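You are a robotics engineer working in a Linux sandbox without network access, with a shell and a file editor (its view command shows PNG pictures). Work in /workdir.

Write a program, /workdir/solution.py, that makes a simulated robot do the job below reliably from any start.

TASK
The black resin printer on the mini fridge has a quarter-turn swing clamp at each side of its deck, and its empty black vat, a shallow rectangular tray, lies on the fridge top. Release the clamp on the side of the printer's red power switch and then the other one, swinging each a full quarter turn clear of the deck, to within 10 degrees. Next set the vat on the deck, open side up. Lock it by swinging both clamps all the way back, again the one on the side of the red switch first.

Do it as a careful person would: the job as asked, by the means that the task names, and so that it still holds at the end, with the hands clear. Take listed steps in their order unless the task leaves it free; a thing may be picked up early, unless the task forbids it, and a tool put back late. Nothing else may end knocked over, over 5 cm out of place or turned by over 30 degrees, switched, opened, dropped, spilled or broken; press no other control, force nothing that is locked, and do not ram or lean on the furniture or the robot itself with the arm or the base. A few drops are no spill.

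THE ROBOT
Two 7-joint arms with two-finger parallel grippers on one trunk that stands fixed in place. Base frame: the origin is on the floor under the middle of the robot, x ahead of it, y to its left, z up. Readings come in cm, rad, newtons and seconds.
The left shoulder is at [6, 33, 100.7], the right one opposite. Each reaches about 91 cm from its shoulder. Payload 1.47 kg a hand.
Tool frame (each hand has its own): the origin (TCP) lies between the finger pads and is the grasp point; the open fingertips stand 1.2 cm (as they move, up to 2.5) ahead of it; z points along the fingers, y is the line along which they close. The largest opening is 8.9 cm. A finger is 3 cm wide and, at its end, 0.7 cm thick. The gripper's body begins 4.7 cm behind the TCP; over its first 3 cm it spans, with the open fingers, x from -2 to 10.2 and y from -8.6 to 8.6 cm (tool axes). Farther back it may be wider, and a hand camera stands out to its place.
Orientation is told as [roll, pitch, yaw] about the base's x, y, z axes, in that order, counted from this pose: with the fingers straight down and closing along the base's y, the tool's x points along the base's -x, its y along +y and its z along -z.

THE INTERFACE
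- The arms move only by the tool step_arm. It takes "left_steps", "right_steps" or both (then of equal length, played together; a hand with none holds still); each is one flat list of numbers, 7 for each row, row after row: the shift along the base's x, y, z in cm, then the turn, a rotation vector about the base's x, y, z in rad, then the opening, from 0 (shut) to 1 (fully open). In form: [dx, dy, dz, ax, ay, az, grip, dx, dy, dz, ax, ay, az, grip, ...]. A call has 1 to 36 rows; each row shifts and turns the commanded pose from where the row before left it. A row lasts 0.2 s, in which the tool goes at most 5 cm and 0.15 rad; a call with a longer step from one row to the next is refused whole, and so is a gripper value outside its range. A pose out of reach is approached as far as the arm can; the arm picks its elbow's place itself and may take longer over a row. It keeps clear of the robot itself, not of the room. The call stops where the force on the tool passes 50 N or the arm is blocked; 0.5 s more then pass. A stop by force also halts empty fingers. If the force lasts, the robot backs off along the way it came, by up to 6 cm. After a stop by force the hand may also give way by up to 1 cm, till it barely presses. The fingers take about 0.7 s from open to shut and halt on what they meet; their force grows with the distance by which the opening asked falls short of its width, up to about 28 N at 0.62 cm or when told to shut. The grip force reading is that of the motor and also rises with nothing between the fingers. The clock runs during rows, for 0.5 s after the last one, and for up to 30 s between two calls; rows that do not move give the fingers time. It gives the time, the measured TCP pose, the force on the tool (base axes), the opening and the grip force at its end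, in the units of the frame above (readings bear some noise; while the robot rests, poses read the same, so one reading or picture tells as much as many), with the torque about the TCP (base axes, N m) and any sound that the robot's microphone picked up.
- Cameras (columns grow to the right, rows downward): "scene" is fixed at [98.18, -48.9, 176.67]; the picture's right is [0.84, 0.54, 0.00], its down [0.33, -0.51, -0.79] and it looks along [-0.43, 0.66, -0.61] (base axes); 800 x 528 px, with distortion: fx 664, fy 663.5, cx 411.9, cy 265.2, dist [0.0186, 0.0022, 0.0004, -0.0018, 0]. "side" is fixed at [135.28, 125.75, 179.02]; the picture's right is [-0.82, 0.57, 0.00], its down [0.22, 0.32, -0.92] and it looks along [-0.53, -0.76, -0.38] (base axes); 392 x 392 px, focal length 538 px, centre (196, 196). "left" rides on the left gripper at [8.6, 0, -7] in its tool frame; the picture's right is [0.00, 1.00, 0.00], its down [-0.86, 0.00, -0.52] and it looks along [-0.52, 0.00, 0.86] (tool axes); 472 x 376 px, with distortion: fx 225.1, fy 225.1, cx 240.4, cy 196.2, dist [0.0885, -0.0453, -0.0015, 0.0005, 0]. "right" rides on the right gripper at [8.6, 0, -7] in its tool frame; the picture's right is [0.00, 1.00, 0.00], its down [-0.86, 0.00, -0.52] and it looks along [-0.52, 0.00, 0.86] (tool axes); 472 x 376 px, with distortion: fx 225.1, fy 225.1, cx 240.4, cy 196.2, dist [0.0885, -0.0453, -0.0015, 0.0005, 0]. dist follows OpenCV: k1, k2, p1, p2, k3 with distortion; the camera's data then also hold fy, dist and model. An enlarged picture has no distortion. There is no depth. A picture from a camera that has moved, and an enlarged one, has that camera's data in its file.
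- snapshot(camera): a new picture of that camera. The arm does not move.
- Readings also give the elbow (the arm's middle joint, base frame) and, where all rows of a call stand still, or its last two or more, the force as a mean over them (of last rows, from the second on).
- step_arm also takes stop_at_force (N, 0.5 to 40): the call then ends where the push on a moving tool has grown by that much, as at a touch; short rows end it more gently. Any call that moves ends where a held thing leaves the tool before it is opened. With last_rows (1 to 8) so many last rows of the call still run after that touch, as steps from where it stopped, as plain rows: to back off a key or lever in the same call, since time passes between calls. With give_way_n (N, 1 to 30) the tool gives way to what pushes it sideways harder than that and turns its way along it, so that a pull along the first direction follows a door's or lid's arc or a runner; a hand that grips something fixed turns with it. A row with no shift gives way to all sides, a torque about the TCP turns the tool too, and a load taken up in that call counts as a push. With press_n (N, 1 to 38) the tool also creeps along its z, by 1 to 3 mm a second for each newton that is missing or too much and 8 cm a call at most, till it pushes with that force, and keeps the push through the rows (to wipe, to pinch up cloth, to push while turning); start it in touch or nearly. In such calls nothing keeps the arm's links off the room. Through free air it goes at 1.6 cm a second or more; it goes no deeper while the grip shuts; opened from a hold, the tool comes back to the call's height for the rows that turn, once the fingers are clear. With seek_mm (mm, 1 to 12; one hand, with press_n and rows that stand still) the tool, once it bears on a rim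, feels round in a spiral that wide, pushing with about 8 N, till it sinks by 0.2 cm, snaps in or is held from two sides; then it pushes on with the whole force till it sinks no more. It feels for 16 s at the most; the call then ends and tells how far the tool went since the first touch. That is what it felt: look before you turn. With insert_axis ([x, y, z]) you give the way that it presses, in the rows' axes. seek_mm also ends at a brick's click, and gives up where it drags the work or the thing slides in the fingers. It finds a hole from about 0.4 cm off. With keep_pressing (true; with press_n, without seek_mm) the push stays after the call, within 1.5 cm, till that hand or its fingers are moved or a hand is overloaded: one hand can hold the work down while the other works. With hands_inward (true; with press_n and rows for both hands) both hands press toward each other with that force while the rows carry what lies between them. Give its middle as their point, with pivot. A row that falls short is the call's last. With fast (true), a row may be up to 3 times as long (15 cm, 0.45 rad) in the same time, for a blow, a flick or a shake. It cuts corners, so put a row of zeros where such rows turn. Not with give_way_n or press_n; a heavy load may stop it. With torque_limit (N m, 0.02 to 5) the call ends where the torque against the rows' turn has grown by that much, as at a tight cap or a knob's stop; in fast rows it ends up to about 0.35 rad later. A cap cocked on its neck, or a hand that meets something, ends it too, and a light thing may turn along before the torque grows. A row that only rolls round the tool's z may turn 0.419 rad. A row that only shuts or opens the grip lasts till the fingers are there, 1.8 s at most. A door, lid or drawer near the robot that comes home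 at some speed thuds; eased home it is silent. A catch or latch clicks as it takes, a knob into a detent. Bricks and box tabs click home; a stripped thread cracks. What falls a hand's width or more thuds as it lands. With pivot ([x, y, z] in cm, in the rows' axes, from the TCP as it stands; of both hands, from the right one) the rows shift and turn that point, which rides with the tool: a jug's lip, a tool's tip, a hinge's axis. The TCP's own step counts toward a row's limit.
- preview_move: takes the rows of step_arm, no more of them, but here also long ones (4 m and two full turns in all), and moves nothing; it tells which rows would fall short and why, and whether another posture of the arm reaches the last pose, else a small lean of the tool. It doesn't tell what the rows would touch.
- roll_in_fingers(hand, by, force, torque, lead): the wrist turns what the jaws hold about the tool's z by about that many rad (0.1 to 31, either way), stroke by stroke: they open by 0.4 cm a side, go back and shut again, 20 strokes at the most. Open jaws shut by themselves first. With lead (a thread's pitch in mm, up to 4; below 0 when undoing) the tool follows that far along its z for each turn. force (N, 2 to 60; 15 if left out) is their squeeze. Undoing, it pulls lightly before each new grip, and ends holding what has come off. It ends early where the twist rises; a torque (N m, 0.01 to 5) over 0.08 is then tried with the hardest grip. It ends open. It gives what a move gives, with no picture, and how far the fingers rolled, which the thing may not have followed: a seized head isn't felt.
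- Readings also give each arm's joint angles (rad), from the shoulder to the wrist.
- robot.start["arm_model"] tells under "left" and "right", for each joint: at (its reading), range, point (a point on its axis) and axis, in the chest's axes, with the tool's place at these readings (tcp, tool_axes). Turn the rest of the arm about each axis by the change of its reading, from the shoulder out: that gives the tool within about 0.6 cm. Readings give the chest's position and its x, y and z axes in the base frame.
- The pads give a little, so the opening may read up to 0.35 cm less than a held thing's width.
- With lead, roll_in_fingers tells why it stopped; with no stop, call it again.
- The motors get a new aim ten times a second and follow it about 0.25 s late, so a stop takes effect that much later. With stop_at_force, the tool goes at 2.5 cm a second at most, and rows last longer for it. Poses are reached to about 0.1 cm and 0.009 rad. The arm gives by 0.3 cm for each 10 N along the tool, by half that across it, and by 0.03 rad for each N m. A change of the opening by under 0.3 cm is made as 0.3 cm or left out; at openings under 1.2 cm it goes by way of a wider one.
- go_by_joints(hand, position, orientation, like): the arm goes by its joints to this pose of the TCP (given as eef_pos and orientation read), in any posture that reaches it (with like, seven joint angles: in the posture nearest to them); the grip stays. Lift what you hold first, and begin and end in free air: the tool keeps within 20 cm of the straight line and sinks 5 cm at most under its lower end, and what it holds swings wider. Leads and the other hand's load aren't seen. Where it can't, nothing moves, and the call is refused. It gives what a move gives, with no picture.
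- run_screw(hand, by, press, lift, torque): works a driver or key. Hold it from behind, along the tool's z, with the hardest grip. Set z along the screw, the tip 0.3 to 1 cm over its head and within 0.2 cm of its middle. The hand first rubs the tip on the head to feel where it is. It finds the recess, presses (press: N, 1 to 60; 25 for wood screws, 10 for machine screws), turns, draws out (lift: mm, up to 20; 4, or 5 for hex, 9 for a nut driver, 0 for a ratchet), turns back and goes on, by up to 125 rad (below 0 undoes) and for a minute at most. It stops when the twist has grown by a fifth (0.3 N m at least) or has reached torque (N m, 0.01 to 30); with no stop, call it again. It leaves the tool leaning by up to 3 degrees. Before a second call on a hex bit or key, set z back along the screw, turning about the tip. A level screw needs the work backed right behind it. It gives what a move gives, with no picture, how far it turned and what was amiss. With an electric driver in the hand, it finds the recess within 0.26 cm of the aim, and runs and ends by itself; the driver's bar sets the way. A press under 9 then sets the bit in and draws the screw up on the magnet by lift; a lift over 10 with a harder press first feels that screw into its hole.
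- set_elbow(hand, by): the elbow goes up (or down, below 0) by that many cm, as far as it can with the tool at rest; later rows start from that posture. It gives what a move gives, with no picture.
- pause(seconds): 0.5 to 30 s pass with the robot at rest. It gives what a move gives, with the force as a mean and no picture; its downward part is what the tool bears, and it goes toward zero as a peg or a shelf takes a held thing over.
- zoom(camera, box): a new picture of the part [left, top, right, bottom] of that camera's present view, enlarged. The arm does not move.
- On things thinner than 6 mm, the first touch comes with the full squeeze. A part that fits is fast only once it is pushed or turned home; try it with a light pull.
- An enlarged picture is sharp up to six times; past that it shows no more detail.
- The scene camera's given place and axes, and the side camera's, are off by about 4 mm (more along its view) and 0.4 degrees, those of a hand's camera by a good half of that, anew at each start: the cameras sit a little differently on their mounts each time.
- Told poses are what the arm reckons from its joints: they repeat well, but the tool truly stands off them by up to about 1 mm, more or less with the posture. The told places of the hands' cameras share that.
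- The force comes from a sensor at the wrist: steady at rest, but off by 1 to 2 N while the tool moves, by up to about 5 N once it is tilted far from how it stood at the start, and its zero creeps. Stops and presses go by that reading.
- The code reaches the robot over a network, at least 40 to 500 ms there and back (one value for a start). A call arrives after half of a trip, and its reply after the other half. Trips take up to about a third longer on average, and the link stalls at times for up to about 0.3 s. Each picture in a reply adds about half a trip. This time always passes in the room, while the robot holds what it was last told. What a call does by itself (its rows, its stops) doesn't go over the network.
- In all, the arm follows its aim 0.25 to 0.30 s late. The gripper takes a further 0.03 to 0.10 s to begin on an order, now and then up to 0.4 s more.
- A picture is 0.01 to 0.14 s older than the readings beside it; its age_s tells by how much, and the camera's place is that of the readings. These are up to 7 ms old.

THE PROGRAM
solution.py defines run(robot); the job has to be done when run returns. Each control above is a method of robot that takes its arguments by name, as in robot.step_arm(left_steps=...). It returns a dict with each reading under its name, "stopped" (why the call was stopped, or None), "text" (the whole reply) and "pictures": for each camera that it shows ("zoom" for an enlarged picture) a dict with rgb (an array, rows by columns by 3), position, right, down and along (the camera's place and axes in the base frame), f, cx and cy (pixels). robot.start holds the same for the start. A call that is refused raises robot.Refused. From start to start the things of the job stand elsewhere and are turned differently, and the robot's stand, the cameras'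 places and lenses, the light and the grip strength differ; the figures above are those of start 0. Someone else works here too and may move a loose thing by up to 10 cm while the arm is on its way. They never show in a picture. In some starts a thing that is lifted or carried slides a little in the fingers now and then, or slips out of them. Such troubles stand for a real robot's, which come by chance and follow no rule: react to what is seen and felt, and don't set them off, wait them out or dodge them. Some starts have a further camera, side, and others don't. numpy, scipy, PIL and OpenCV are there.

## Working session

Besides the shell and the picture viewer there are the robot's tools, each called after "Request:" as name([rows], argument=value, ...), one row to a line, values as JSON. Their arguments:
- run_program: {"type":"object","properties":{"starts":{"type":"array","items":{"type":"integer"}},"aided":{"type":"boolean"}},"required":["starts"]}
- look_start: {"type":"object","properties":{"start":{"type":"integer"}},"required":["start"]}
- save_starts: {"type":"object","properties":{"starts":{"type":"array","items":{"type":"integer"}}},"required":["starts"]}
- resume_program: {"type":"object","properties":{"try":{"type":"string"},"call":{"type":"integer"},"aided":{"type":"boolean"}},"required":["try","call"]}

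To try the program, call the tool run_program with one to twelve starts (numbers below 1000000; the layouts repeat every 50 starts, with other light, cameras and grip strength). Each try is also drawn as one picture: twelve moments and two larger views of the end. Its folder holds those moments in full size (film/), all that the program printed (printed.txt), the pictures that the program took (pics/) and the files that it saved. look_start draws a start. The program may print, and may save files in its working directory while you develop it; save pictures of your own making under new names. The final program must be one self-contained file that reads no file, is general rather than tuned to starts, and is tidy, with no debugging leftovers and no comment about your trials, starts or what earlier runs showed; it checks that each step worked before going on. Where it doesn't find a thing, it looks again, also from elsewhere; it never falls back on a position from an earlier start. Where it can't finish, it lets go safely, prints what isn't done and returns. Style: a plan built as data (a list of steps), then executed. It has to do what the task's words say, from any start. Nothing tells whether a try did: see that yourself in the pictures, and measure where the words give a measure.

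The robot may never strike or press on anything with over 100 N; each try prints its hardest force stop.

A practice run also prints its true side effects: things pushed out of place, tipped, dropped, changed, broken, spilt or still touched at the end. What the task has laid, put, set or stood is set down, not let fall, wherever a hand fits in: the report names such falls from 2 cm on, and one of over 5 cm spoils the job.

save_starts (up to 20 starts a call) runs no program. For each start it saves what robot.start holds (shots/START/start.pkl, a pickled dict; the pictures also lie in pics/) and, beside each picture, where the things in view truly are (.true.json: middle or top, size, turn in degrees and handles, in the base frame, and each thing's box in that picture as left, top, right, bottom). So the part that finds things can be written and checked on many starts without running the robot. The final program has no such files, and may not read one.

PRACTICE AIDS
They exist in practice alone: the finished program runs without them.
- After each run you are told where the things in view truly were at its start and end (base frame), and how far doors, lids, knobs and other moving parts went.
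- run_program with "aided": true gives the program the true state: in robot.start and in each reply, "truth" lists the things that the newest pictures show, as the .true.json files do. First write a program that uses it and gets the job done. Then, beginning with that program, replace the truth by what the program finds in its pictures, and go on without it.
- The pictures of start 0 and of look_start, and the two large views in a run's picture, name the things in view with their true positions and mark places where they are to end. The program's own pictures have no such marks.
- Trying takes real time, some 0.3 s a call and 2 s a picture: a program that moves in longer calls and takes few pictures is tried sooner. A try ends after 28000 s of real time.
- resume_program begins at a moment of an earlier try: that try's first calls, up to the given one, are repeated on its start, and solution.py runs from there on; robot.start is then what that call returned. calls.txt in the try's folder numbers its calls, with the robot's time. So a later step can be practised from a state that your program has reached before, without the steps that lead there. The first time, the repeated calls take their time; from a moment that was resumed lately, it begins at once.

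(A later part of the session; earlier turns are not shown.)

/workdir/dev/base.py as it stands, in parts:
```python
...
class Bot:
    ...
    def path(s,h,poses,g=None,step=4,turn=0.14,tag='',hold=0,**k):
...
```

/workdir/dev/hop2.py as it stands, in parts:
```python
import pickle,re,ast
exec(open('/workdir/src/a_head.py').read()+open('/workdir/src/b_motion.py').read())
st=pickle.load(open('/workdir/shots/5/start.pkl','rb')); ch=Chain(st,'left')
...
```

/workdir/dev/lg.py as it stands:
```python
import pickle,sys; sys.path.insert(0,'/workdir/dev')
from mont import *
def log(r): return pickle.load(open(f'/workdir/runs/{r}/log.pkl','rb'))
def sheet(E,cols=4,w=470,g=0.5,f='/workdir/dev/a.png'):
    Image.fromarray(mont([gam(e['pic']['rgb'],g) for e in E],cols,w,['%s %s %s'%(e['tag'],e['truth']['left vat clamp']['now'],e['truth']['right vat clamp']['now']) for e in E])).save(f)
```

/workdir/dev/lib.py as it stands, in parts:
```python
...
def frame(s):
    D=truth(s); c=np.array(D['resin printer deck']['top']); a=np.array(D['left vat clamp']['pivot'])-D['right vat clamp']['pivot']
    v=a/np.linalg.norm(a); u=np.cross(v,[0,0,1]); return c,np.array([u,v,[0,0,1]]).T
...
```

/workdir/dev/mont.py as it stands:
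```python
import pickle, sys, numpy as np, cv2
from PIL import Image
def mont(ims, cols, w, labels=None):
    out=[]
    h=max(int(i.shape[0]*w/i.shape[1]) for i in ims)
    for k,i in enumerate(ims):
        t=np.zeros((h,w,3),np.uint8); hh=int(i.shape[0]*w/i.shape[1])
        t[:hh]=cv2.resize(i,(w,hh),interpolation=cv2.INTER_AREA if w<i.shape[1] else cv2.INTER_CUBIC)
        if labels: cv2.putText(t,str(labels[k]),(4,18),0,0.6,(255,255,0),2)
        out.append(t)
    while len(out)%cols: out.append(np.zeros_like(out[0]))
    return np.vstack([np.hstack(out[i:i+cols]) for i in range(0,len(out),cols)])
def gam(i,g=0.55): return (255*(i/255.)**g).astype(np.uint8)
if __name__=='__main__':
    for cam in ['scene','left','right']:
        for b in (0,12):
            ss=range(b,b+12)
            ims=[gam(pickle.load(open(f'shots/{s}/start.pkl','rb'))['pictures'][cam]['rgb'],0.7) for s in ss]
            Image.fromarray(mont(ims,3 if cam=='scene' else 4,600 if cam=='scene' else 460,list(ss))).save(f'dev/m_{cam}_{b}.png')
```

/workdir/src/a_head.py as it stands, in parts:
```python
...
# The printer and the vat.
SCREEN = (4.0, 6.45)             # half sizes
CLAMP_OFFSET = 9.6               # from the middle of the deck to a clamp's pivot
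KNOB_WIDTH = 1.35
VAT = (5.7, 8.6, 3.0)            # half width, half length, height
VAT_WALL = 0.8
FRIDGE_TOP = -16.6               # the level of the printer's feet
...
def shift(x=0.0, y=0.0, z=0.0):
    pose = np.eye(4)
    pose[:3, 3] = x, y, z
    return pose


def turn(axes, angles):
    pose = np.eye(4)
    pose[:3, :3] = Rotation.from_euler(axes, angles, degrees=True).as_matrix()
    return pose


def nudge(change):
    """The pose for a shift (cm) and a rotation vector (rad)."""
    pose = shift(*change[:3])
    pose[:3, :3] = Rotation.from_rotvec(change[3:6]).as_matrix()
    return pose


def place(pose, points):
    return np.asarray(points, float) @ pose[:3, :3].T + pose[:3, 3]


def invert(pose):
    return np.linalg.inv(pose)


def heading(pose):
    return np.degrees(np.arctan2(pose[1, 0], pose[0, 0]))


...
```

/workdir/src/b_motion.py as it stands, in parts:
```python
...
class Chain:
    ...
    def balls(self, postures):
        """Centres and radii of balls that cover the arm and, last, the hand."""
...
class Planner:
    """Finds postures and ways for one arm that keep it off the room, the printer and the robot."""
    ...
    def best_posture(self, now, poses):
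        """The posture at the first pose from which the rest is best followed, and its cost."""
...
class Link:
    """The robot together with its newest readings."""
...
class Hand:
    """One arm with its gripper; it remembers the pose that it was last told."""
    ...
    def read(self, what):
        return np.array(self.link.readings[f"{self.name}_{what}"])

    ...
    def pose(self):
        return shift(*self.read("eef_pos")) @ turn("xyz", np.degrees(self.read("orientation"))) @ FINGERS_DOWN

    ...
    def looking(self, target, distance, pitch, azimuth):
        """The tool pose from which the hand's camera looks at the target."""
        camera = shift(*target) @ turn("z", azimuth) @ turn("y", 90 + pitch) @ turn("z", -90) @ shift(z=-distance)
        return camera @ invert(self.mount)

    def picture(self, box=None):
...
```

View /workdir/dev/b.png

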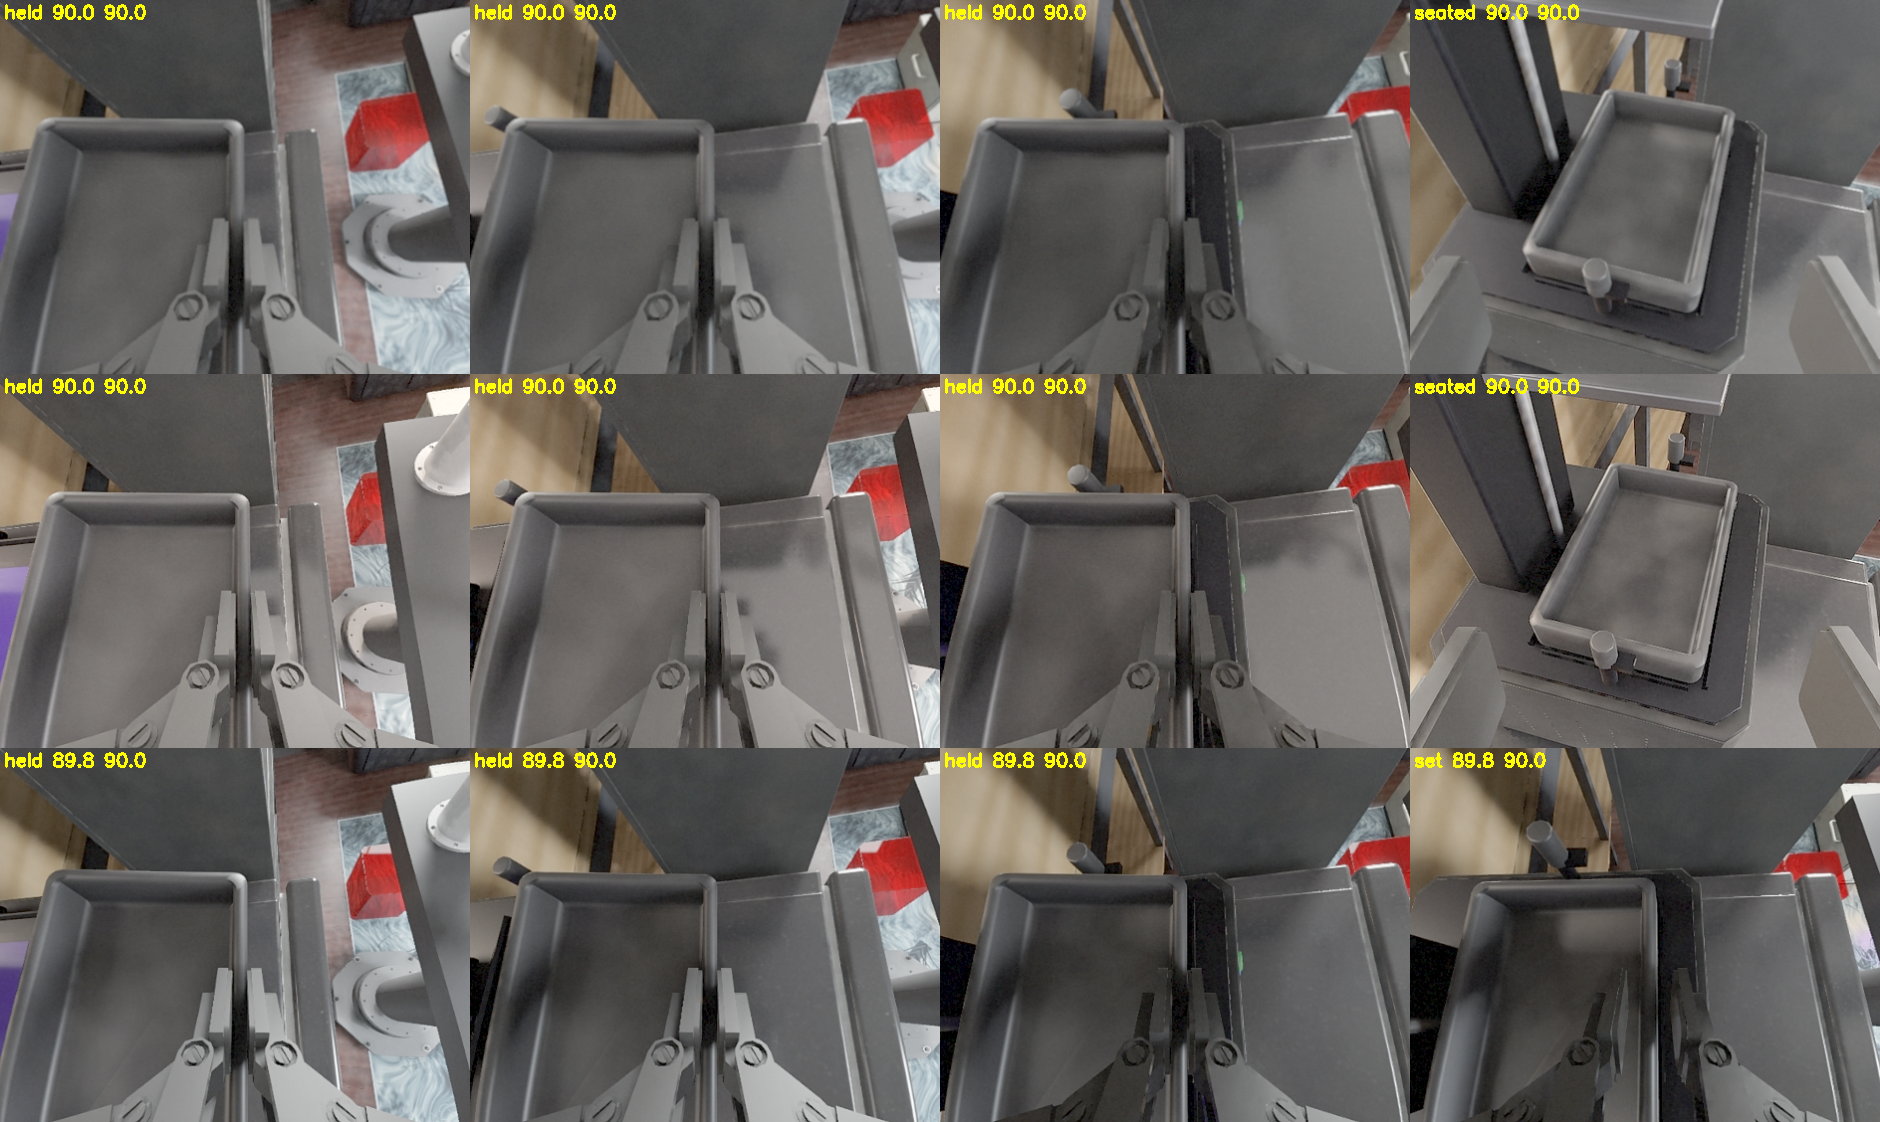

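```bash
cd /workdir && cat > src/c_view.py <<'E'


# ---------------------------------------------------------------- pictures

class View:
    """A picture with its camera; error is how the camera sits off its told pose."""

    def __init__(self, picture, error=np.zeros(6)):
        self.rgb = np.asarray(picture["rgb"], np.float32)
        self.told = shift(*picture["position"])
        axes = np.transpose([picture["right"], picture["down"], picture["along"]])
        self.told[:3, :3] = Rotation.from_matrix(axes).as_matrix()
        self.pose = self.told @ nudge(error)
        self.focal = np.array([picture["f"], picture.get("fy", picture["f"])])
        self.centre = np.array([picture["cx"], picture["cy"]])
        self.lens = np.array(picture.get("dist", np.zeros(5)), float)

    def project(self, points, pose=None):
        local = place(invert(self.pose if pose is None else pose), points)
        x, y = np.moveaxis(local[..., :2] / np.maximum(local[..., 2:], 1e-3), -1, 0)
        k1, k2, p1, p2, k3 = self.lens
        r = np.minimum(x * x + y * y, 2.2)
        scale = 1 + r * (k1 + r * (k2 + r * k3))
        bent = [x * scale + 2 * p1 * x * y + p2 * (r + 2 * x * x), y * scale + 2 * p2 * x * y + p1 * (r + 2 * y * y)]
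        return np.stack(bent, -1) * self.focal + self.centre

    def colours(self):
        return np.moveaxis(gaussian_filter(self.rgb, (0.8, 0.8, 0)), -1, 0)


def sample(image, pixels):
    """The image's values at the pixels; zero outside it."""
    return map_coordinates(image, [pixels[..., 1], pixels[..., 0]], order=1)


def normals(lines):
    """The unit normals along lines of pixels."""
    along = np.gradient(lines, axis=-2)
    return along[..., ::-1] * [-1, 1] / (np.linalg.norm(along, axis=-1, keepdims=True) + 1e-9)


def grid(*axes):
    return np.stack(np.meshgrid(*axes, indexing="ij"), -1)


def spot_printer(views):
    """The printer's rough pose, from the purple patch that is most like its screen, or None."""
    cell, corner = 0.2, np.array([30, -55])
    plane = grid(corner[0] + cell * np.arange(450), corner[1] + cell * np.arange(550), [DECK_HEIGHT])[:, :, 0]
    best, least = None, 0.45
    for view in views:
        red, green, blue = view.colours()
        purple = (blue - green > 0.14 * blue + 6) & (red - green > 0.02 * blue)
        mask = (sample(purple.astype(float), view.project(plane)) > 0.5).astype(np.uint8)
        for outline in cv2.findContours(mask.T.copy(), cv2.RETR_EXTERNAL, cv2.CHAIN_APPROX_SIMPLE)[0]:
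            middle, sides, angle = cv2.minAreaRect(outline)
            halves = (np.sort(sides) + 1) * cell / 2
            filled = cv2.contourArea(outline) / (sides[0] * sides[1] + 1)
            mismatch = np.abs(np.log(halves / SCREEN)).sum() + (1 - filled) / 2
            if mismatch < least:
                x, y = corner + cell * np.array(middle)
                bearing = np.degrees(np.arctan2(y, x))
                angle += 90 * (sides[0] > sides[1])
                best, least = shift(x, y, DECK_HEIGHT) @ turn("z", (angle - bearing + 90) % 180 - 90 + bearing), mismatch
    return best


def fit_printer(views, rough):
    """The printer's pose and the camera's error, from the screen's edges in one hand's views, or None."""
    corners = np.array([[-1, -1, 0], [1, -1, 0], [1, 1, 0], [-1, 1, 0]]) * [*SCREEN, 0]
    border = np.linspace(corners, np.roll(corners, -1, 0), 28, axis=1)[:, 2:-2]
    outward = np.array([[0, -1, 0], [1, 0, 0], [0, 1, 0], [-1, 0, 0]])[:, None]
    tints = [blue - green for _, green, blue in (view.colours() for view in views)]

    def posed(guess):
        return rough @ nudge(np.r_[guess[:3], 0, 0, guess[3]])

    def pixels(view, guess, points):
        return view.project(place(posed(guess), points), view.told @ nudge(guess[5:]))

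    def misses(guess):
        edges = [((pixels(view, guess, border + guess[4] * outward) - found) * across).sum(-1).ravel()
                 for view, (found, across) in zip(views, seen)]
        return np.r_[np.concatenate(edges), guess[4] / 0.03, guess[5:8] / 0.08, guess[8:] / 0.0013]

    guess = np.zeros(11)
    for reach in (2.0, 1.0, 0.4, 0.2):
        offsets, seen = np.linspace(-reach, reach, 81), []
        for view, tint in zip(views, tints):
            profiles = sample(tint, pixels(view, guess, border[:, :, None] + offsets[:, None] * outward[:, None]))
            fall = -np.gradient(profiles, axis=-1)
            fall = np.maximum(fall - 0.4 * fall.max(-1, keepdims=True), 0) + 1e-9
            edge = border + (fall @ offsets / fall.sum(-1))[..., None] * outward
            seen.append((pixels(view, guess, edge), normals(pixels(view, guess, border))))
        guess = least_squares(misses, guess, loss="soft_l1" if reach > 0.5 else "cauchy", f_scale=0.6).x
    agreeing = np.abs(misses(guess)[:-7]).reshape(len(views), -1) < 1.5
    return (posed(guess), guess[5:]) if agreeing.mean(1).min() > 0.5 else None


def switch_side(view, printer):
    """The side of the printer's front that bears the red switch, or None."""
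    panel = grid([PANEL], np.linspace(-9, 9, 73), np.linspace(-15, -3, 49)).reshape(-1, 3)
    red, green, blue = view.colours()
    is_red = (red > 1.5 * np.maximum(green, blue) + 12) & (green < 1.6 * blue + 10)
    hits = panel[sample(is_red.astype(float), view.project(place(printer, panel))) > 0.5]
    return int(np.sign(np.median(hits[:, 1]))) if len(hits) > 15 else None
E
python3 - <<'E'
s=open('/workdir/src/a_head.py').read()
s=s.replace("SCREEN = (4.0, 6.45)             # half sizes\n","SCREEN = (4.0, 6.45)             # half sizes\nDECK_HEIGHT = 106.6              # about, above the floor\nPANEL = -9.5                     # the front with the controls\n")
open('/workdir/src/a_head.py','w').write(s)
E
cat > dev/v.py <<'E'
import sys,pickle,json,glob,time; sys.path.insert(0,'/workdir/dev')
for _f in ('a_head','b_motion','c_view'): exec(open(f'/workdir/src/{_f}.py').read())
np.set_printoptions(suppress=True,precision=2,linewidth=200)
def log(r): return pickle.load(open(f'/workdir/runs/{r}/log.pkl','rb'))
def tprinter(T):
    a=np.array(T['left vat clamp']['pivot'])-T['right vat clamp']['pivot']
    return shift(*T['resin printer deck']['top'])@turn('z',np.degrees(np.arctan2(a[1],a[0]))-90)
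def err(a,b):
    d=invert(b)@a; return np.r_[d[:3,3],np.degrees(Rotation.from_matrix(d[:3,:3]).as_rotvec())]
E
cat > dev/t1.py <<'E'
exec(open('/workdir/dev/v.py').read())
for s in range(30):
    st=pickle.load(open(f'/workdir/shots/{s}/start.pkl','rb')); T={t['name']:t for t in json.load(open(glob.glob(f'/workdir/shots/{s}/pics/*.true.json')[0]))['things']}
    P=tprinter(T); V={k:View(p) for k,p in st['pictures'].items()}; o=[]
    for vs in [list(V.values())]+[[V[k]] for k in('scene','side','left','right') if k in V]:
        r=spot_printer(vs); o.append('-' if r is None else '%.1f %.1f %.0f'%tuple(err(r,P)[[0,1,5]]))
    print(s,' | '.join(o))
for r in ('012_start7','012_start28','019_start0','019_start3','019_start5','019_start11'):
    L=log(r); P=L[0]['printer']
    for tag in('deck','deckz'):
        vs=[View(e['pic']) for e in L if e['tag']==tag]; ro=spot_printer(vs[:1]); f=fit_printer(vs,ro)
        print(r,tag,err(ro,P)[[0,1,5]],f and (err(f[0],P)[[0,1,2,5]],f[1][:3],np.degrees(f[1][3:])),switch_side(vs[0],P))
E
python3 dev/t1.py
```

```text
0 -0.6 0.1 1 | -0.6 0.1 1 | - | - | -
1 -0.9 0.1 0 | -0.9 0.1 0 | 0.0 -0.4 0 | - | -
2 0.4 0.5 1 | 0.4 0.5 1 | - | - | -
3 1.3 0.4 0 | 1.3 0.4 0 | -0.6 -1.3 -0 | - | -0.5 -0.7 -1
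4 0.5 -0.9 -1 | 0.5 -0.9 -1 | 1.1 -2.2 0 | - | -
5 -0.7 -1.0 -0 | -0.7 -1.0 -0 | -0.3 -1.0 -0 | - | -0.4 -0.2 2
6 0.3 -0.1 -1 | 0.3 -0.1 -1 | 0.3 -0.0 -0 | -0.6 -0.5 -4 | -
7 1.1 0.4 -1 | 1.1 0.4 -1 | - | - | -
8 -0.5 -0.7 0 | -0.5 -0.7 0 | - | -0.3 -0.6 1 | -0.4 -1.6 -68
9 -0.3 -0.8 0 | -0.3 -0.8 0 | - | - | -
10 0.4 0.2 -1 | 0.4 0.2 -1 | 0.0 -0.9 -0 | -0.3 -0.0 1 | -
11 0.5 0.5 -0 | 0.5 0.5 -0 | - | - | -
12 -1.1 -0.0 0 | -1.1 -0.0 0 | -0.3 -0.6 0 | -0.1 -0.8 0 | -
13 -0.2 1.0 -0 | -0.2 1.0 -0 | - | -0.1 -0.5 -3 | -
14 -0.9 0.5 1 | -0.9 0.5 1 | - | -0.4 -0.8 0 | -
15 0.0 0.2 -1 | 0.0 0.2 -1 | -0.5 -1.2 -0 | -0.2 -0.5 -6 | -
16 0.4 0.9 -0 | 0.4 0.9 -0 | 0.5 -0.3 -0 | -0.2 0.2 0 | -
17 0.4 0.3 1 | 0.4 0.3 1 | 1.0 -1.6 -1 | 0.1 -0.5 -2 | -
18 -1.4 -0.3 -1 | -1.4 -0.3 -1 | -1.1 -1.5 0 | -1.0 -1.3 -1 | -
19 0.2 0.2 1 | 0.2 0.2 1 | -0.5 0.5 1 | -0.4 -0.6 1 | -
20 -0.2 0.3 0 | -0.2 0.3 0 | -0.3 -0.2 -0 | 0.2 -0.7 -1 | -
21 0.1 0.6 -0 | 0.1 0.6 -0 | - | -1.0 -1.0 -0 | -
22 -0.8 0.5 -1 | -0.8 0.5 -1 | - | - | 0.0 -0.4 -2
23 0.2 -0.3 1 | 0.2 -0.3 1 | - | - | -
24 0.6 -0.1 1 | 0.6 -0.1 1 | - | 0.0 -0.1 -0 | -
25 0.3 0.4 1 | 0.3 0.4 1 | - | - | -
26 -2.0 0.2 -1 | -2.0 0.2 -1 | - | - | -
27 -0.7 0.0 1 | 0.4 -0.1 1 | -0.1 -0.6 0 | -0.7 0.0 1 | -1.0 -0.9 -42
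28 -1.0 0.0 -0 | -1.0 0.0 -0 | -0.3 -1.1 -0 | - | -0.0 0.8 1
29 -0.3 -0.8 -1 | -0.0 -0.5 0 | 0.1 -0.0 -1 | -0.3 -0.8 -1 | -
012_start7 deck [ 0.3  -0.19 -0.78] (array([ 0.55,  0.01, -0.16, -0.87]), array([-0.75, -0.01,  0.02]), array([-0.03,  0.61, -0.  ])) 1
012_start7 deckz [ 0.2  -0.14 -0.61] (array([ 0.54, -1.06,  2.22, -1.7 ]), array([-1.92, -2.23, -0.02]), array([-0.11,  3.17, -0.01])) 1
012_start28 deck [ 0.54 -0.2  -0.36] (array([-0.06, -0.08,  0.07,  0.  ]), array([-0.02,  0.  ,  0.33]), array([-0.33,  0.32,  0.  ])) 1
012_start28 deckz [ 0.45 -0.18 -0.2 ] (array([-0.02, -0.08,  0.04, -0.1 ]), array([-0.11, -0.01,  0.37]), array([-0.33,  0.42,  0.03])) None
019_start0 deck [ 0.5  -0.09  1.49] (array([ 0.  , -0.03,  0.23,  0.28]), array([0.24, 0.01, 0.81]), array([-0.01,  0.01, -0.  ])) 1
019_start0 deckz [0.4  0.01 1.49] (array([ 0.02, -0.02,  0.19,  0.27]), array([ 0.2 , -0.  ,  0.78]), array([-0.05,  0.01,  0.01])) None
019_start3 deck [ 0.46 -0.39  0.34] (array([-0.02, -0.12,  0.29,  0.4 ]), array([-0.05,  0.01,  0.61]), array([-0.07,  0.  ,  0.01])) 1
019_start3 deckz [ 0.37 -0.42  0.1 ] (array([-0.02, -0.07,  0.2 , -0.35]), array([-0.29, -0.01,  0.61]), array([-0.22,  0.33,  0.61])) 1
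019_start5 deck [ 0.32 -0.18 -0.88] (array([ 0.04, -0.  , -0.05, -0.27]), array([-0.  ,  0.01,  0.61]), array([-0.22,  0.02,  0.  ])) 1
019_start5 deckz [ 0.24 -0.14 -0.48] (array([ 0.05,  0.01, -0.02, -0.45]), array([-0.17, -0.01,  0.56]), array([-0.19,  0.25,  0.01])) None
019_start11 deck [ 0.35 -0.41 -0.92] (array([-0.03, -0.13, -0.15, -0.43]), array([ 0.22, -0.01,  0.01]), array([-0.52, -0.3 , -0.01])) 1
019_start11 deckz [ 0.32 -0.35 -0.86] (array([-0.02, -0.13, -0.15, -0.55]), array([ 0.08, -0.  ,  0.  ]), array([-0.46, -0.09, -0.  ])) 1
```

```bash
cd /workdir && python3 - <<'E'
s=open('/workdir/src/c_view.py').read()
a=s.index("    def misses(guess):"); b=s.index("def switch_side")
s=s[:a]+'''    def misses(guess):
        return np.array([((pixels(view, guess, border + guess[4] * outward) - found) * across).sum(-1).ravel()
                         for view, (found, across) in zip(views, seen)])

    def weighted(guess):
        return np.r_[(misses(guess) * weights).ravel(), guess[4:] / usual[4:] * 2.5]

    # x, y, z and yaw; the blur's widening of the screen; the camera's shift and turn
    usual = np.array([1, 1, 1, 0.05, 0.05, 0.25, 0.25, 0.5, 0.004, 0.004, 0.004])
    guess = np.zeros(11)
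    for reach in (2.0, 1.0, 0.4, 0.25):
        offsets, seen = np.linspace(-reach, reach, 81), []
        for view, tint in zip(views, tints):
            profiles = sample(tint, pixels(view, guess, border[:, :, None] + offsets[:, None] * outward[:, None]))
            fall = -np.gradient(profiles, axis=-1)
            fall = np.maximum(fall - 0.4 * fall.max(-1, keepdims=True), 0) + 1e-9
            edge = border + (fall @ offsets / fall.sum(-1))[..., None] * outward
            seen.append((pixels(view, guess, edge), normals(pixels(view, guess, border))))
        for tolerance in (8 * reach, 4 * reach, 2.5 * reach):
            weights = 1 / np.hypot(1, misses(guess) / tolerance)
            guess = least_squares(weighted, guess, method="lm", x_scale=usual).x
    agreeing = (np.abs(misses(guess)) < 1).mean(1)
    return (posed(guess), guess[5:]) if agreeing.min() > 0.6 else None


'''+s[b:]
open('/workdir/src/c_view.py','w').write(s)
t=open('dev/t1.py').read()
open('dev/t2.py','w').write("exec(open('/workdir/dev/v.py').read())\n"+t[t.index("for r in ('012"):])
E
python3 dev/t2.py
```

```text
012_start7 deck [ 0.3  -0.19 -0.78] (array([ 0.27, -0.07,  0.07, -0.66]), array([-0.13, -0.12,  0.35]), array([-0.03, -0.02, -0.01])) 1
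012_start7 deckz [ 0.2  -0.14 -0.61] None 1
012_start28 deck [ 0.54 -0.2  -0.36] (array([-0.07, -0.1 ,  0.16,  0.13]), array([0.12, 0.05, 0.3 ]), array([-0.1 ,  0.09,  0.  ])) 1
012_start28 deckz [ 0.45 -0.18 -0.2 ] (array([-0.01, -0.06, -0.  ,  0.06]), array([0.02, 0.1 , 0.36]), array([-0.2 ,  0.13,  0.02])) None
019_start0 deck [ 0.5  -0.09  1.49] (array([-0.  , -0.02,  0.29,  0.23]), array([ 0.2 , -0.04,  0.58]), array([-0.01,  0.09,  0.  ])) 1
019_start0 deckz [0.4  0.01 1.49] (array([ 0.  , -0.03,  0.25,  0.22]), array([ 0.19, -0.05,  0.63]), array([-0.06,  0.06,  0.02])) None
019_start3 deck [ 0.46 -0.39  0.34] (array([-0.04, -0.13,  0.4 ,  0.39]), array([-0.03, -0.05,  0.37]), array([-0.02,  0.01,  0.02])) 1
019_start3 deckz [ 0.37 -0.42  0.1 ] (array([ 0.  , -0.08,  0.24,  0.3 ]), array([-0.15,  0.01,  0.49]), array([-0.12,  0.04,  0.08])) 1
019_start5 deck [ 0.32 -0.18 -0.88] (array([ 0.02, -0.03,  0.1 , -0.27]), array([ 0.02, -0.02,  0.37]), array([-0.06,  0.03,  0.01])) 1
019_start5 deckz [ 0.24 -0.14 -0.48] (array([ 0.05,  0.  ,  0.02, -0.38]), array([-0.06,  0.  ,  0.43]), array([-0.12,  0.07,  0.01])) None
019_start11 deck [ 0.35 -0.41 -0.92] (array([-0.04, -0.18,  0.01, -0.54]), array([0.09, 0.06, 0.05]), array([-0.15, -0.  , -0.02])) 1
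019_start11 deckz [ 0.32 -0.35 -0.86] (array([-0.01, -0.14, -0.17, -0.55]), array([0.04, 0.12, 0.09]), array([-0.28, -0.04, -0.02])) 1
```

```bash
cd /workdir && python3 - <<'E'
import sys; sys.path.insert(0,'dev')
from lg import *
E=[]
for r in ('012_start7','019_start11','019_start3'):
    L=log(r); E+=[e for e in L if e['tag']=='deckz']
sheet(E,3,470,g=0.8)
E
```

```text
(no output)
```

View /workdir/dev/a.png

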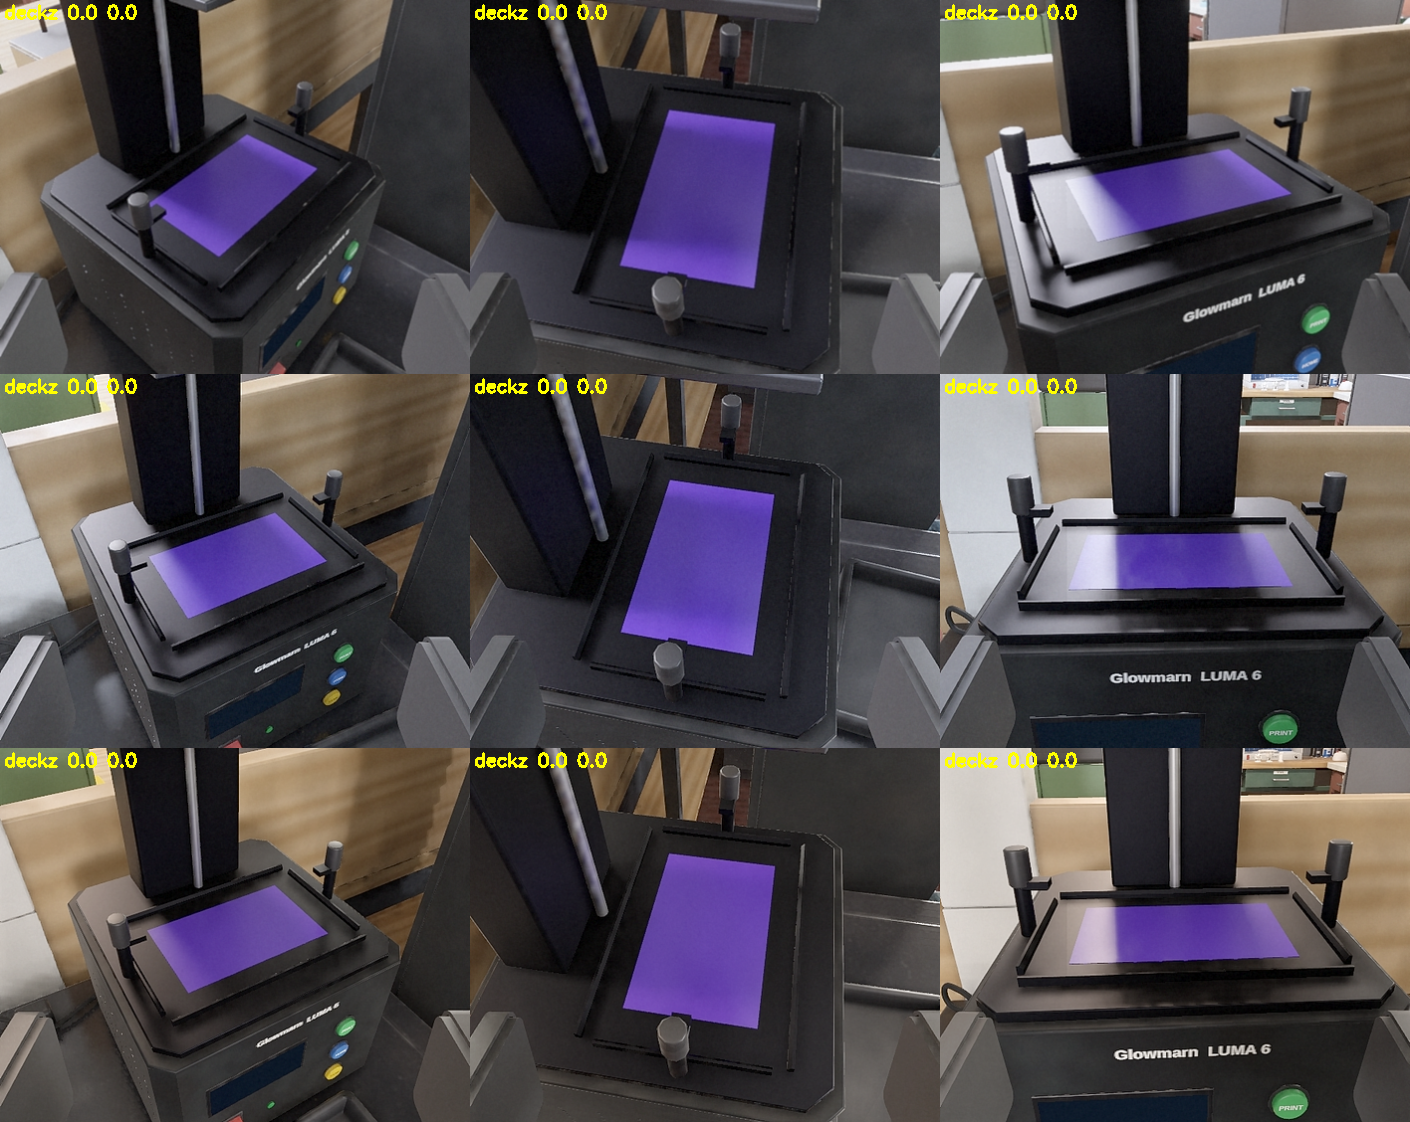

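```bash
cd /workdir && python3 - <<'E'
s=open('/workdir/src/c_view.py').read()
a=s.index("def fit_printer"); b=s.index("def switch_side")
s=s[:a]+'''def fit_printer(views, rough):
    """The printer's pose and the camera's error, from the screen's edges in one hand's views, or None."""
    corners = np.array([[-1, -1, 0], [1, -1, 0], [1, 1, 0], [-1, 1, 0]]) * [*SCREEN, 0]
    border = np.linspace(corners, np.roll(corners, -1, 0), 28, axis=1)[:, 2:-2]
    outward = np.array([[0, -1, 0], [1, 0, 0], [0, 1, 0], [-1, 0, 0]])[:, None]
    tints = [blue - green for _, green, blue in (view.colours() for view in views)]

    def posed(guess):
        return rough @ shift(*guess[:2]) @ turn("z", guess[2])

    def pixels(view, guess, points):
        return view.project(place(posed(guess), points), view.told @ nudge(guess[4:]))

    def find_edges(view, tint, reach):
        offsets = np.linspace(-reach, reach, 81)
        profiles = sample(tint, pixels(view, guess, border[:, :, None] + offsets[:, None] * outward[:, None]))
        fall = -np.gradient(profiles, axis=-1)
        peak = np.maximum(fall.max(-1), 1e-6)
        fall = np.maximum(fall - 0.4 * peak[..., None], 1e-9)
        edges = border + (fall @ offsets / fall.sum(-1))[..., None] * outward
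        return pixels(view, guess, edges), normals(pixels(view, guess, border)), np.minimum(peak / np.median(peak), 1)

    def misses(guess):
        drawn = np.array([pixels(view, guess, border + guess[3] * outward) for view in views])
        return ((drawn - found) * across).sum(-1)

    def weighted(guess):
        return np.r_[(misses(guess) * weights).ravel(), 2.5 * guess[3:] / usual[3:]]

    # x, y and yaw; the blur's widening of the screen; the camera's shift and turn
    usual = np.array([1, 1, 3, 0.03, 0.25, 0.25, 0.4, 0.004, 0.004, 0.004])
    guess = np.zeros(10)
    for reach in (1.2, 0.6, 0.3, 0.25):
        found, across, strength = map(np.array, zip(*(find_edges(*pair, reach) for pair in zip(views, tints))))
        for tolerance in (8 * reach, 4 * reach, 2.5 * reach):
            weights = strength / np.hypot(1, misses(guess) / tolerance)
            guess = least_squares(weighted, guess, method="lm", x_scale=usual).x
    agreeing = (np.abs(misses(guess)) < 1).mean((1, 2))
    return (posed(guess), guess[4:]) if agreeing.min() > 0.55 else None


'''+s[b:]
open('/workdir/src/c_view.py','w').write(s)
E
cat > dev/t2.py <<'E'
exec(open('/workdir/dev/v.py').read())
src=open('/workdir/src/c_view.py').read()
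exec(src.replace("    agreeing = (np.abs","    global DBG; DBG=(guess[3],(weighted(guess)**2).sum(),np.median(misses(guess),-1).mean(0),(np.abs(misses(guess)) < 1).mean((1, 2)))\n    agreeing = (np.abs"))
RS=('012_start7','012_start28','019_start0','019_start3','019_start5','019_start11')
D=[(log(r)[0]['printer'],[View(e['pic']) for e in log(r) if e['tag']=='deckz']) for r in RS]
for SCREEN in eval(sys.argv[1]):
  c=[];E=[]
  for P,vs in D:
        ro=spot_printer(vs[:1]); f=fit_printer(vs,ro); c.append(DBG[1]); E.append(np.r_[err(f[0],P)[[0,1,5]],f[1][:3],np.degrees(f[1][3:]),DBG[0],DBG[2]])
        if len(sys.argv)>2: print(E[-1],DBG[3],round(DBG[1]))
  print(SCREEN,round(np.sum(c)),np.mean(E,0))
E
python3 dev/t2.py "[(a,b) for a in (4.0,4.05,4.1) for b in (6.4,6.45,6.5,6.55)]"
```

```text
(4.0, 6.4) 285 [ 0.04 -0.02 -0.15  0.01  0.06  0.61 -0.16  0.01  0.05  0.01 -0.35  0.22 -0.22  0.11]
(4.0, 6.45) 202 [ 0.02 -0.03 -0.12  0.01  0.06  0.45 -0.16  0.03  0.02  0.01 -0.17 -0.01 -0.08  0.01]
(4.0, 6.5) 166 [ 0.02 -0.05 -0.09  0.    0.06  0.28 -0.14  0.05 -0.02  0.01  0.03 -0.19  0.05 -0.09]
(4.0, 6.55) 186 [ 0.01 -0.06 -0.08  0.    0.07  0.11 -0.13  0.07 -0.06  0.02  0.18 -0.41  0.15 -0.22]Traceback (most recent call last):
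  File "/workdir/dev/t2.py", line 9, in <module>
    ro=spot_printer(vs[:1]); f=fit_printer(vs,ro); c.append(DBG[1]); E.append(np.r_[err(f[0],P)[[0,1,5]],f[1][:3],np.degrees(f[1][3:]),DBG[0],DBG[2]])
                                                                                        ~^^^
TypeError: 'NoneType' object is not subscriptable
```

```bash
cd /workdir && sed -i 's/exec(src.replace(/exec(src.replace("agreeing.min() > 0.55","True").replace(/' dev/t2.py && python3 dev/t2.py "[(a,b) for a in (4.0,4.05,4.1) for b in (6.5,6.55,6.6)]"; python3 dev/t2.py "[(4.0,6.5),(4.05,6.5)]" v
```

```text
(4.0, 6.5) 166 [ 0.02 -0.05 -0.09  0.    0.06  0.28 -0.14  0.05 -0.02  0.01  0.03 -0.19  0.05 -0.09]
(4.0, 6.55) 186 [ 0.01 -0.06 -0.08  0.    0.07  0.11 -0.13  0.07 -0.06  0.02  0.18 -0.41  0.15 -0.22]
(4.0, 6.6) 226 [-0.   -0.08 -0.07  0.01  0.07 -0.07 -0.11  0.07 -0.08  0.01  0.28 -0.67  0.21 -0.35]
(4.05, 6.5) 175 [ 0.03 -0.03 -0.12  0.01  0.07  0.25 -0.15  0.03  0.02  0.   -0.2   0.13 -0.1   0.08]
(4.05, 6.55) 138 [ 0.02 -0.04 -0.09 -0.    0.07  0.08 -0.14  0.05 -0.02  0.   -0.01 -0.08  0.02 -0.02]
(4.05, 6.6) 160 [ 0.02 -0.06 -0.07 -0.    0.07 -0.09 -0.13  0.07 -0.06  0.01  0.17 -0.26  0.14 -0.14]
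(4.1, 6.5) 223 [ 0.07 -0.02 -0.14  0.01  0.08  0.23 -0.11 -0.    0.05 -0.01 -0.34  0.63 -0.18  0.22]
(4.1, 6.55) 179 [ 0.05 -0.02 -0.12  0.01  0.07  0.05 -0.14  0.02  0.03 -0.01 -0.21  0.28 -0.11  0.15]
(4.1, 6.6) 151 [ 0.03 -0.03 -0.09 -0.    0.07 -0.12 -0.14  0.04 -0.01 -0.01 -0.04  0.04 -0.    0.05]
[ 0.01 -0.   -0.41  0.03 -0.09  0.27 -0.22  0.06 -0.08  0.01 -0.01 -0.26  0.21 -0.11] [0.96 0.96 0.93] 28
[-0.02 -0.07  0.09  0.03  0.1   0.21 -0.17  0.13 -0.02  0.02 -0.04 -0.27  0.09 -0.15] [1.   0.96 1.  ] 28
[ 0.06  0.03  0.29  0.14  0.14  0.61 -0.05  0.03 -0.03  0.03 -0.01 -0.17 -0.01 -0.12] [1.   0.96 1.  ] 31
[ 0.05 -0.02  0.34 -0.2   0.21  0.43 -0.08  0.03  0.05  0.01 -0.04 -0.09 -0.09 -0.01] [1.   0.95 1.  ] 26
[ 0.04 -0.01 -0.32 -0.06  0.02  0.26 -0.08  0.08 -0.02  0.01  0.01 -0.24 -0.01 -0.05] [1.   0.96 1.  ] 15
[-0.05 -0.2  -0.55  0.07 -0.01 -0.11 -0.26 -0.   -0.05  0.    0.28 -0.13  0.13 -0.12] [1.   0.96 0.75] 38
(4.0, 6.5) 166 [ 0.02 -0.05 -0.09  0.    0.06  0.28 -0.14  0.05 -0.02  0.01  0.03 -0.19  0.05 -0.09]
[ 0.03  0.01 -0.49  0.03 -0.1   0.23 -0.25  0.04 -0.02  0.   -0.18  0.1  -0.01  0.05] [0.97 0.97 0.94] 29
[ 0.01 -0.05  0.07  0.02  0.11  0.19 -0.18  0.11  0.03  0.   -0.25 -0.01 -0.11  0.05] [1.   0.96 1.  ] 22
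[ 0.07  0.05  0.25  0.14  0.15  0.61 -0.05  0.01  0.03  0.01 -0.18  0.12 -0.15  0.11] [1.   0.96 1.  ] 32
[ 0.07 -0.01  0.33 -0.19  0.22  0.42 -0.07 -0.02  0.09 -0.   -0.22  0.31 -0.22  0.14] [1.   0.93 1.  ] 36
[ 0.06  0.01 -0.37 -0.06  0.03  0.26 -0.09  0.05  0.03 -0.   -0.13  0.14 -0.14  0.11] [1.   0.96 1.  ] 20
[-0.04 -0.16 -0.51  0.08 -0.01 -0.21 -0.27 -0.04 -0.02 -0.01 -0.23  0.11 -0.    0.06] [1.   0.95 1.  ] 36
(4.05, 6.5) 175 [ 0.03 -0.03 -0.12  0.01  0.07  0.25 -0.15  0.03  0.02  0.   -0.2   0.13 -0.1   0.08]
```

```bash
cd /workdir && sed -i 's/SCREEN = (4.0, 6.45)             #/SCREEN = (4.07, 6.57)            #/' src/a_head.py && python3 dev/t2.py "[(4.07,6.57)]" v; sed -i 's/self.centre = np.array(\[picture\["cx"\], picture\["cy"\]\])/self.centre = np.array([picture["cx"], picture["cy"]]) - 0.5/' src/c_view.py; python3 dev/t2.py "[(4.07,6.57)]" v; cat runs/012_start7/pics/013_zoom.json
```

```text
[ 0.03  0.   -0.42  0.02 -0.1  -0.02 -0.24  0.06 -0.06 -0.   -0.03 -0.08  0.09 -0.01] [0.96 0.96 0.94] 25
[-0.01 -0.06  0.1   0.02  0.11 -0.07 -0.18  0.14 -0.01  0.   -0.08 -0.13  0.05 -0.03] [1.   0.96 1.  ] 20
[ 0.07  0.03  0.28  0.14  0.14  0.34 -0.04  0.02 -0.02  0.01 -0.04 -0.04 -0.05 -0.01] [1.   0.96 1.  ] 16
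[ 0.06 -0.02  0.33 -0.2   0.22  0.16 -0.07  0.02  0.06 -0.   -0.09  0.09 -0.1   0.08] [1.   0.95 1.  ] 23
[ 0.05  0.   -0.32 -0.07  0.03 -0.01 -0.09  0.07 -0.01 -0.   -0.02 -0.07 -0.03  0.04] [1.   0.96 1.  ] 12
[-0.04 -0.19 -0.5   0.07 -0.   -0.42 -0.26 -0.01 -0.05 -0.01  0.13  0.01  0.12 -0.  ] [1.   0.96 0.75] 42
(4.07, 6.57) 138 [ 0.03 -0.04 -0.09 -0.    0.07 -0.   -0.14  0.05 -0.02 -0.   -0.02 -0.04  0.01  0.01]
[ 0.03  0.   -0.45 -0.   -0.12 -0.02 -0.21  0.04 -0.06 -0.   -0.03 -0.06  0.09 -0.01] [0.96 0.96 0.94] 21
[-0.01 -0.06  0.07 -0.    0.09 -0.07 -0.14  0.11 -0.01  0.   -0.08 -0.11  0.05 -0.02] [1.   0.96 1.  ] 17
[ 0.06  0.03  0.26  0.13  0.13  0.34 -0.01 -0.01 -0.02  0.01 -0.04 -0.02 -0.05 -0.02] [1.   0.96 1.  ] 15
[ 0.06 -0.02  0.32 -0.22  0.21  0.16 -0.03 -0.01  0.07 -0.01 -0.09  0.1  -0.1   0.09] [1.   0.95 1.  ] 22
[ 0.04  0.   -0.35 -0.08  0.01 -0.01 -0.06  0.05 -0.01 -0.   -0.01 -0.05 -0.03  0.05] [1.   0.96 1.  ] 10
[-0.05 -0.19 -0.53  0.05 -0.02 -0.42 -0.23 -0.03 -0.05 -0.01  0.13  0.03  0.12 -0.  ] [1.   0.96 0.75] 40
(4.07, 6.57) 125 [ 0.02 -0.04 -0.11 -0.02  0.05 -0.01 -0.11  0.03 -0.01 -0.   -0.02 -0.02  0.01  0.01]
{"position": [46.47, -0.48, 132.07], "right": [-0.1974, -0.9803, -0.0012], "down": [-0.6568, 0.1331, -0.7423], "along": [0.7278, -0.1457, -0.6701], "f": 447.4, "cx": 236.9, "cy": 188.1, "age_s": 0.124}
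```

```bash
cd /workdir && sed -i 's/weights = strength \/ np.hypot/weights = strength ** 2 \/ np.hypot/' src/c_view.py && python3 dev/t2.py "[(4.07,6.57)]" v; cat > dev/t3.py <<'E'
exec(open('/workdir/dev/v.py').read())
class R: pass
views=eval(sys.argv[1]); tgt=eval(sys.argv[2]) if len(sys.argv)>2 else (0,0,0)
res=np.zeros((30,len(views)))
for s in range(30):
    r=R(); r.start=pickle.load(open(f'/workdir/shots/{s}/start.pkl','rb')); T={t['name']:t for t in json.load(open(glob.glob(f'/workdir/shots/{s}/pics/*.true.json')[0]))['things']}
    P=tprinter(T); link=Link(r); L,Rr=Hand(link,'left'),Hand(link,'right'); pl=Planner(L.chain,P,Rr.chain.balls(Rr.home[None]),np.random.default_rng(0))
    res[s]=[pl.best_posture(L.posture,[P@L.looking(tgt,*v)])[1] for v in views]
for v,c in zip(views,res.T): print(v,(c<8.5).sum(),np.median(c).round(1),np.where(c>=8.5)[0])
E
python3 dev/t3.py "[(30,45,0),(30,50,-10),(26,45,0),(26,50,10),(26,40,10),(30,45,-20),(26,52,-10),(38,45,-45),(34,48,-45),(30,55,-80),(30,50,-95)]"
```

```text
[ 0.02  0.   -0.45  0.01 -0.11 -0.02 -0.2   0.03 -0.06 -0.   -0.05 -0.07  0.1  -0.  ] [0.96 0.96 0.94] 20
[-0.01 -0.06  0.08  0.    0.1  -0.08 -0.13  0.1  -0.01  0.   -0.12 -0.14  0.06 -0.02] [1.   0.96 1.  ] 14
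[ 0.07  0.03  0.25  0.12  0.13  0.34 -0.01 -0.   -0.01  0.01 -0.05 -0.03 -0.07 -0.01] [1.   0.96 1.  ] 15
[ 0.06 -0.02  0.32 -0.22  0.21  0.16 -0.03 -0.01  0.06 -0.   -0.09  0.12 -0.09  0.08] [1.   0.95 1.  ] 21
[ 0.04 -0.   -0.34 -0.08  0.02 -0.01 -0.04  0.04 -0.   -0.   -0.03 -0.07 -0.03  0.06] [1.   0.96 1.  ] 9
[-0.05 -0.18 -0.5   0.06 -0.02 -0.44 -0.22 -0.04 -0.05 -0.01  0.02  0.01  0.21 -0.02] [1.   0.96 0.95] 38
(4.07, 6.57) 117 [ 0.02 -0.04 -0.11 -0.02  0.05 -0.01 -0.1   0.02 -0.01 -0.   -0.05 -0.03  0.03  0.01]
(30, 45, 0) 26 1.6 [ 7 11 22 24]
(30, 50, -10) 29 1.5 [7]
(26, 45, 0) 28 1.6 [ 7 24]
(26, 50, 10) 26 1.7 [ 7 11 22 24]
(26, 40, 10) 27 1.8 [ 7 22 24]
(30, 45, -20) 30 1.5 []
(26, 52, -10) 30 1.5 []
(38, 45, -45) 30 1.1 []
(34, 48, -45) 30 1.1 []
(30, 55, -80) 29 0.8 [2]
(30, 50, -95) 18 2.3 [ 0  2  4  5  9 10 16 18 21 23 26 28]
```

```bash
cd /workdir && cat >> src/c_view.py <<'E'


def vat_outline(eyes, count):
    """For each eye, points along the two lines that bound each wall as seen from there, in the vat frame."""
    lines = np.empty((len(eyes), 2, 2, 2, count, 3))
    for axis, wall, face in np.ndindex(2, 2, 2):
        sign, out = 1 - 2 * wall, 1 - 2 * face
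        eye = eyes[:, [axis, 2]] * [sign, 1]
        plane = VAT[axis] - face * VAT_WALL
        facing = out * (eye[:, 0] - plane) > 0
        radius = np.where(facing & (out < 0), 0, VAT_ROUNDING)
        centre = np.c_[plane - out * radius, np.where(facing, VAT_FLOOR if out < 0 else radius, VAT[2] - radius)]
        ray = (eye - centre) / np.linalg.norm(eye - centre, axis=1, keepdims=True)
        edge = centre + out * radius[:, None] * ray[:, ::-1] * [1, -1]
        line = lines[:, axis, wall, face]
        line[..., axis], line[..., 2] = sign * edge[:, :1], edge[:, 1:]
        line[..., 1 - axis] = np.linspace(-1, 1, count) * (VAT[1 - axis] - 1.2)
    return lines.reshape(len(eyes), 8, count, 3)
E
sed -i 's/^VAT_WALL = 0.8$/VAT_WALL, VAT_FLOOR, VAT_ROUNDING = 0.8, 0.3, 0.3/' src/a_head.py
cat >> dev/v.py <<'E'
def tvat(e):
    V=e['truth']['resin vat']; P=e['printer']
    return shift(*V['centre'])@turn('z',heading(P)+(V['yaw']-heading(P))%180-90)@turn('y',-V['tilt'])@shift(z=-1.5)
def calib(L):
    vs=[View(e['pic']) for e in L if e['tag']=='deckz']; return fit_printer(vs,spot_printer(vs[:1]))
def overlay(v,pose,k=1,col=(255,255,0),g=0.5):
    im=(255*(v.rgb/255)**g).astype(np.uint8); im=cv2.resize(im,None,fx=k,fy=k,interpolation=cv2.INTER_CUBIC)
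    for pose,col in ([(pose,col)] if isinstance(pose,np.ndarray) else pose):
        px=v.project(place(pose,vat_outline(place(invert(pose),v.pose[:3,3])[None],14)[0]))
        for p in (px.reshape(-1,2)+0.5)*k-0.5: cv2.circle(im,tuple(np.round(p*16).astype(int)),14,col,-1,cv2.LINE_AA,4)
    return im
from mont import mont,Image
E
cat > dev/t4.py <<'E'
exec(open('/workdir/dev/v.py').read())
ims=[]
for r in ('019_start0','019_start3'):
    L=log(r); P,ce=calib(L)
    for tag,i in(('vatz',1),('heldz',1),('seated',1)):
        e=[e for e in L if e['tag']==tag][i]; ims.append(overlay(View(e['pic'],ce),tvat(e),2))
Image.fromarray(mont(ims,3,660)).save('dev/a.png')
E
python3 dev/t4.py
```

```text
(no output)
```

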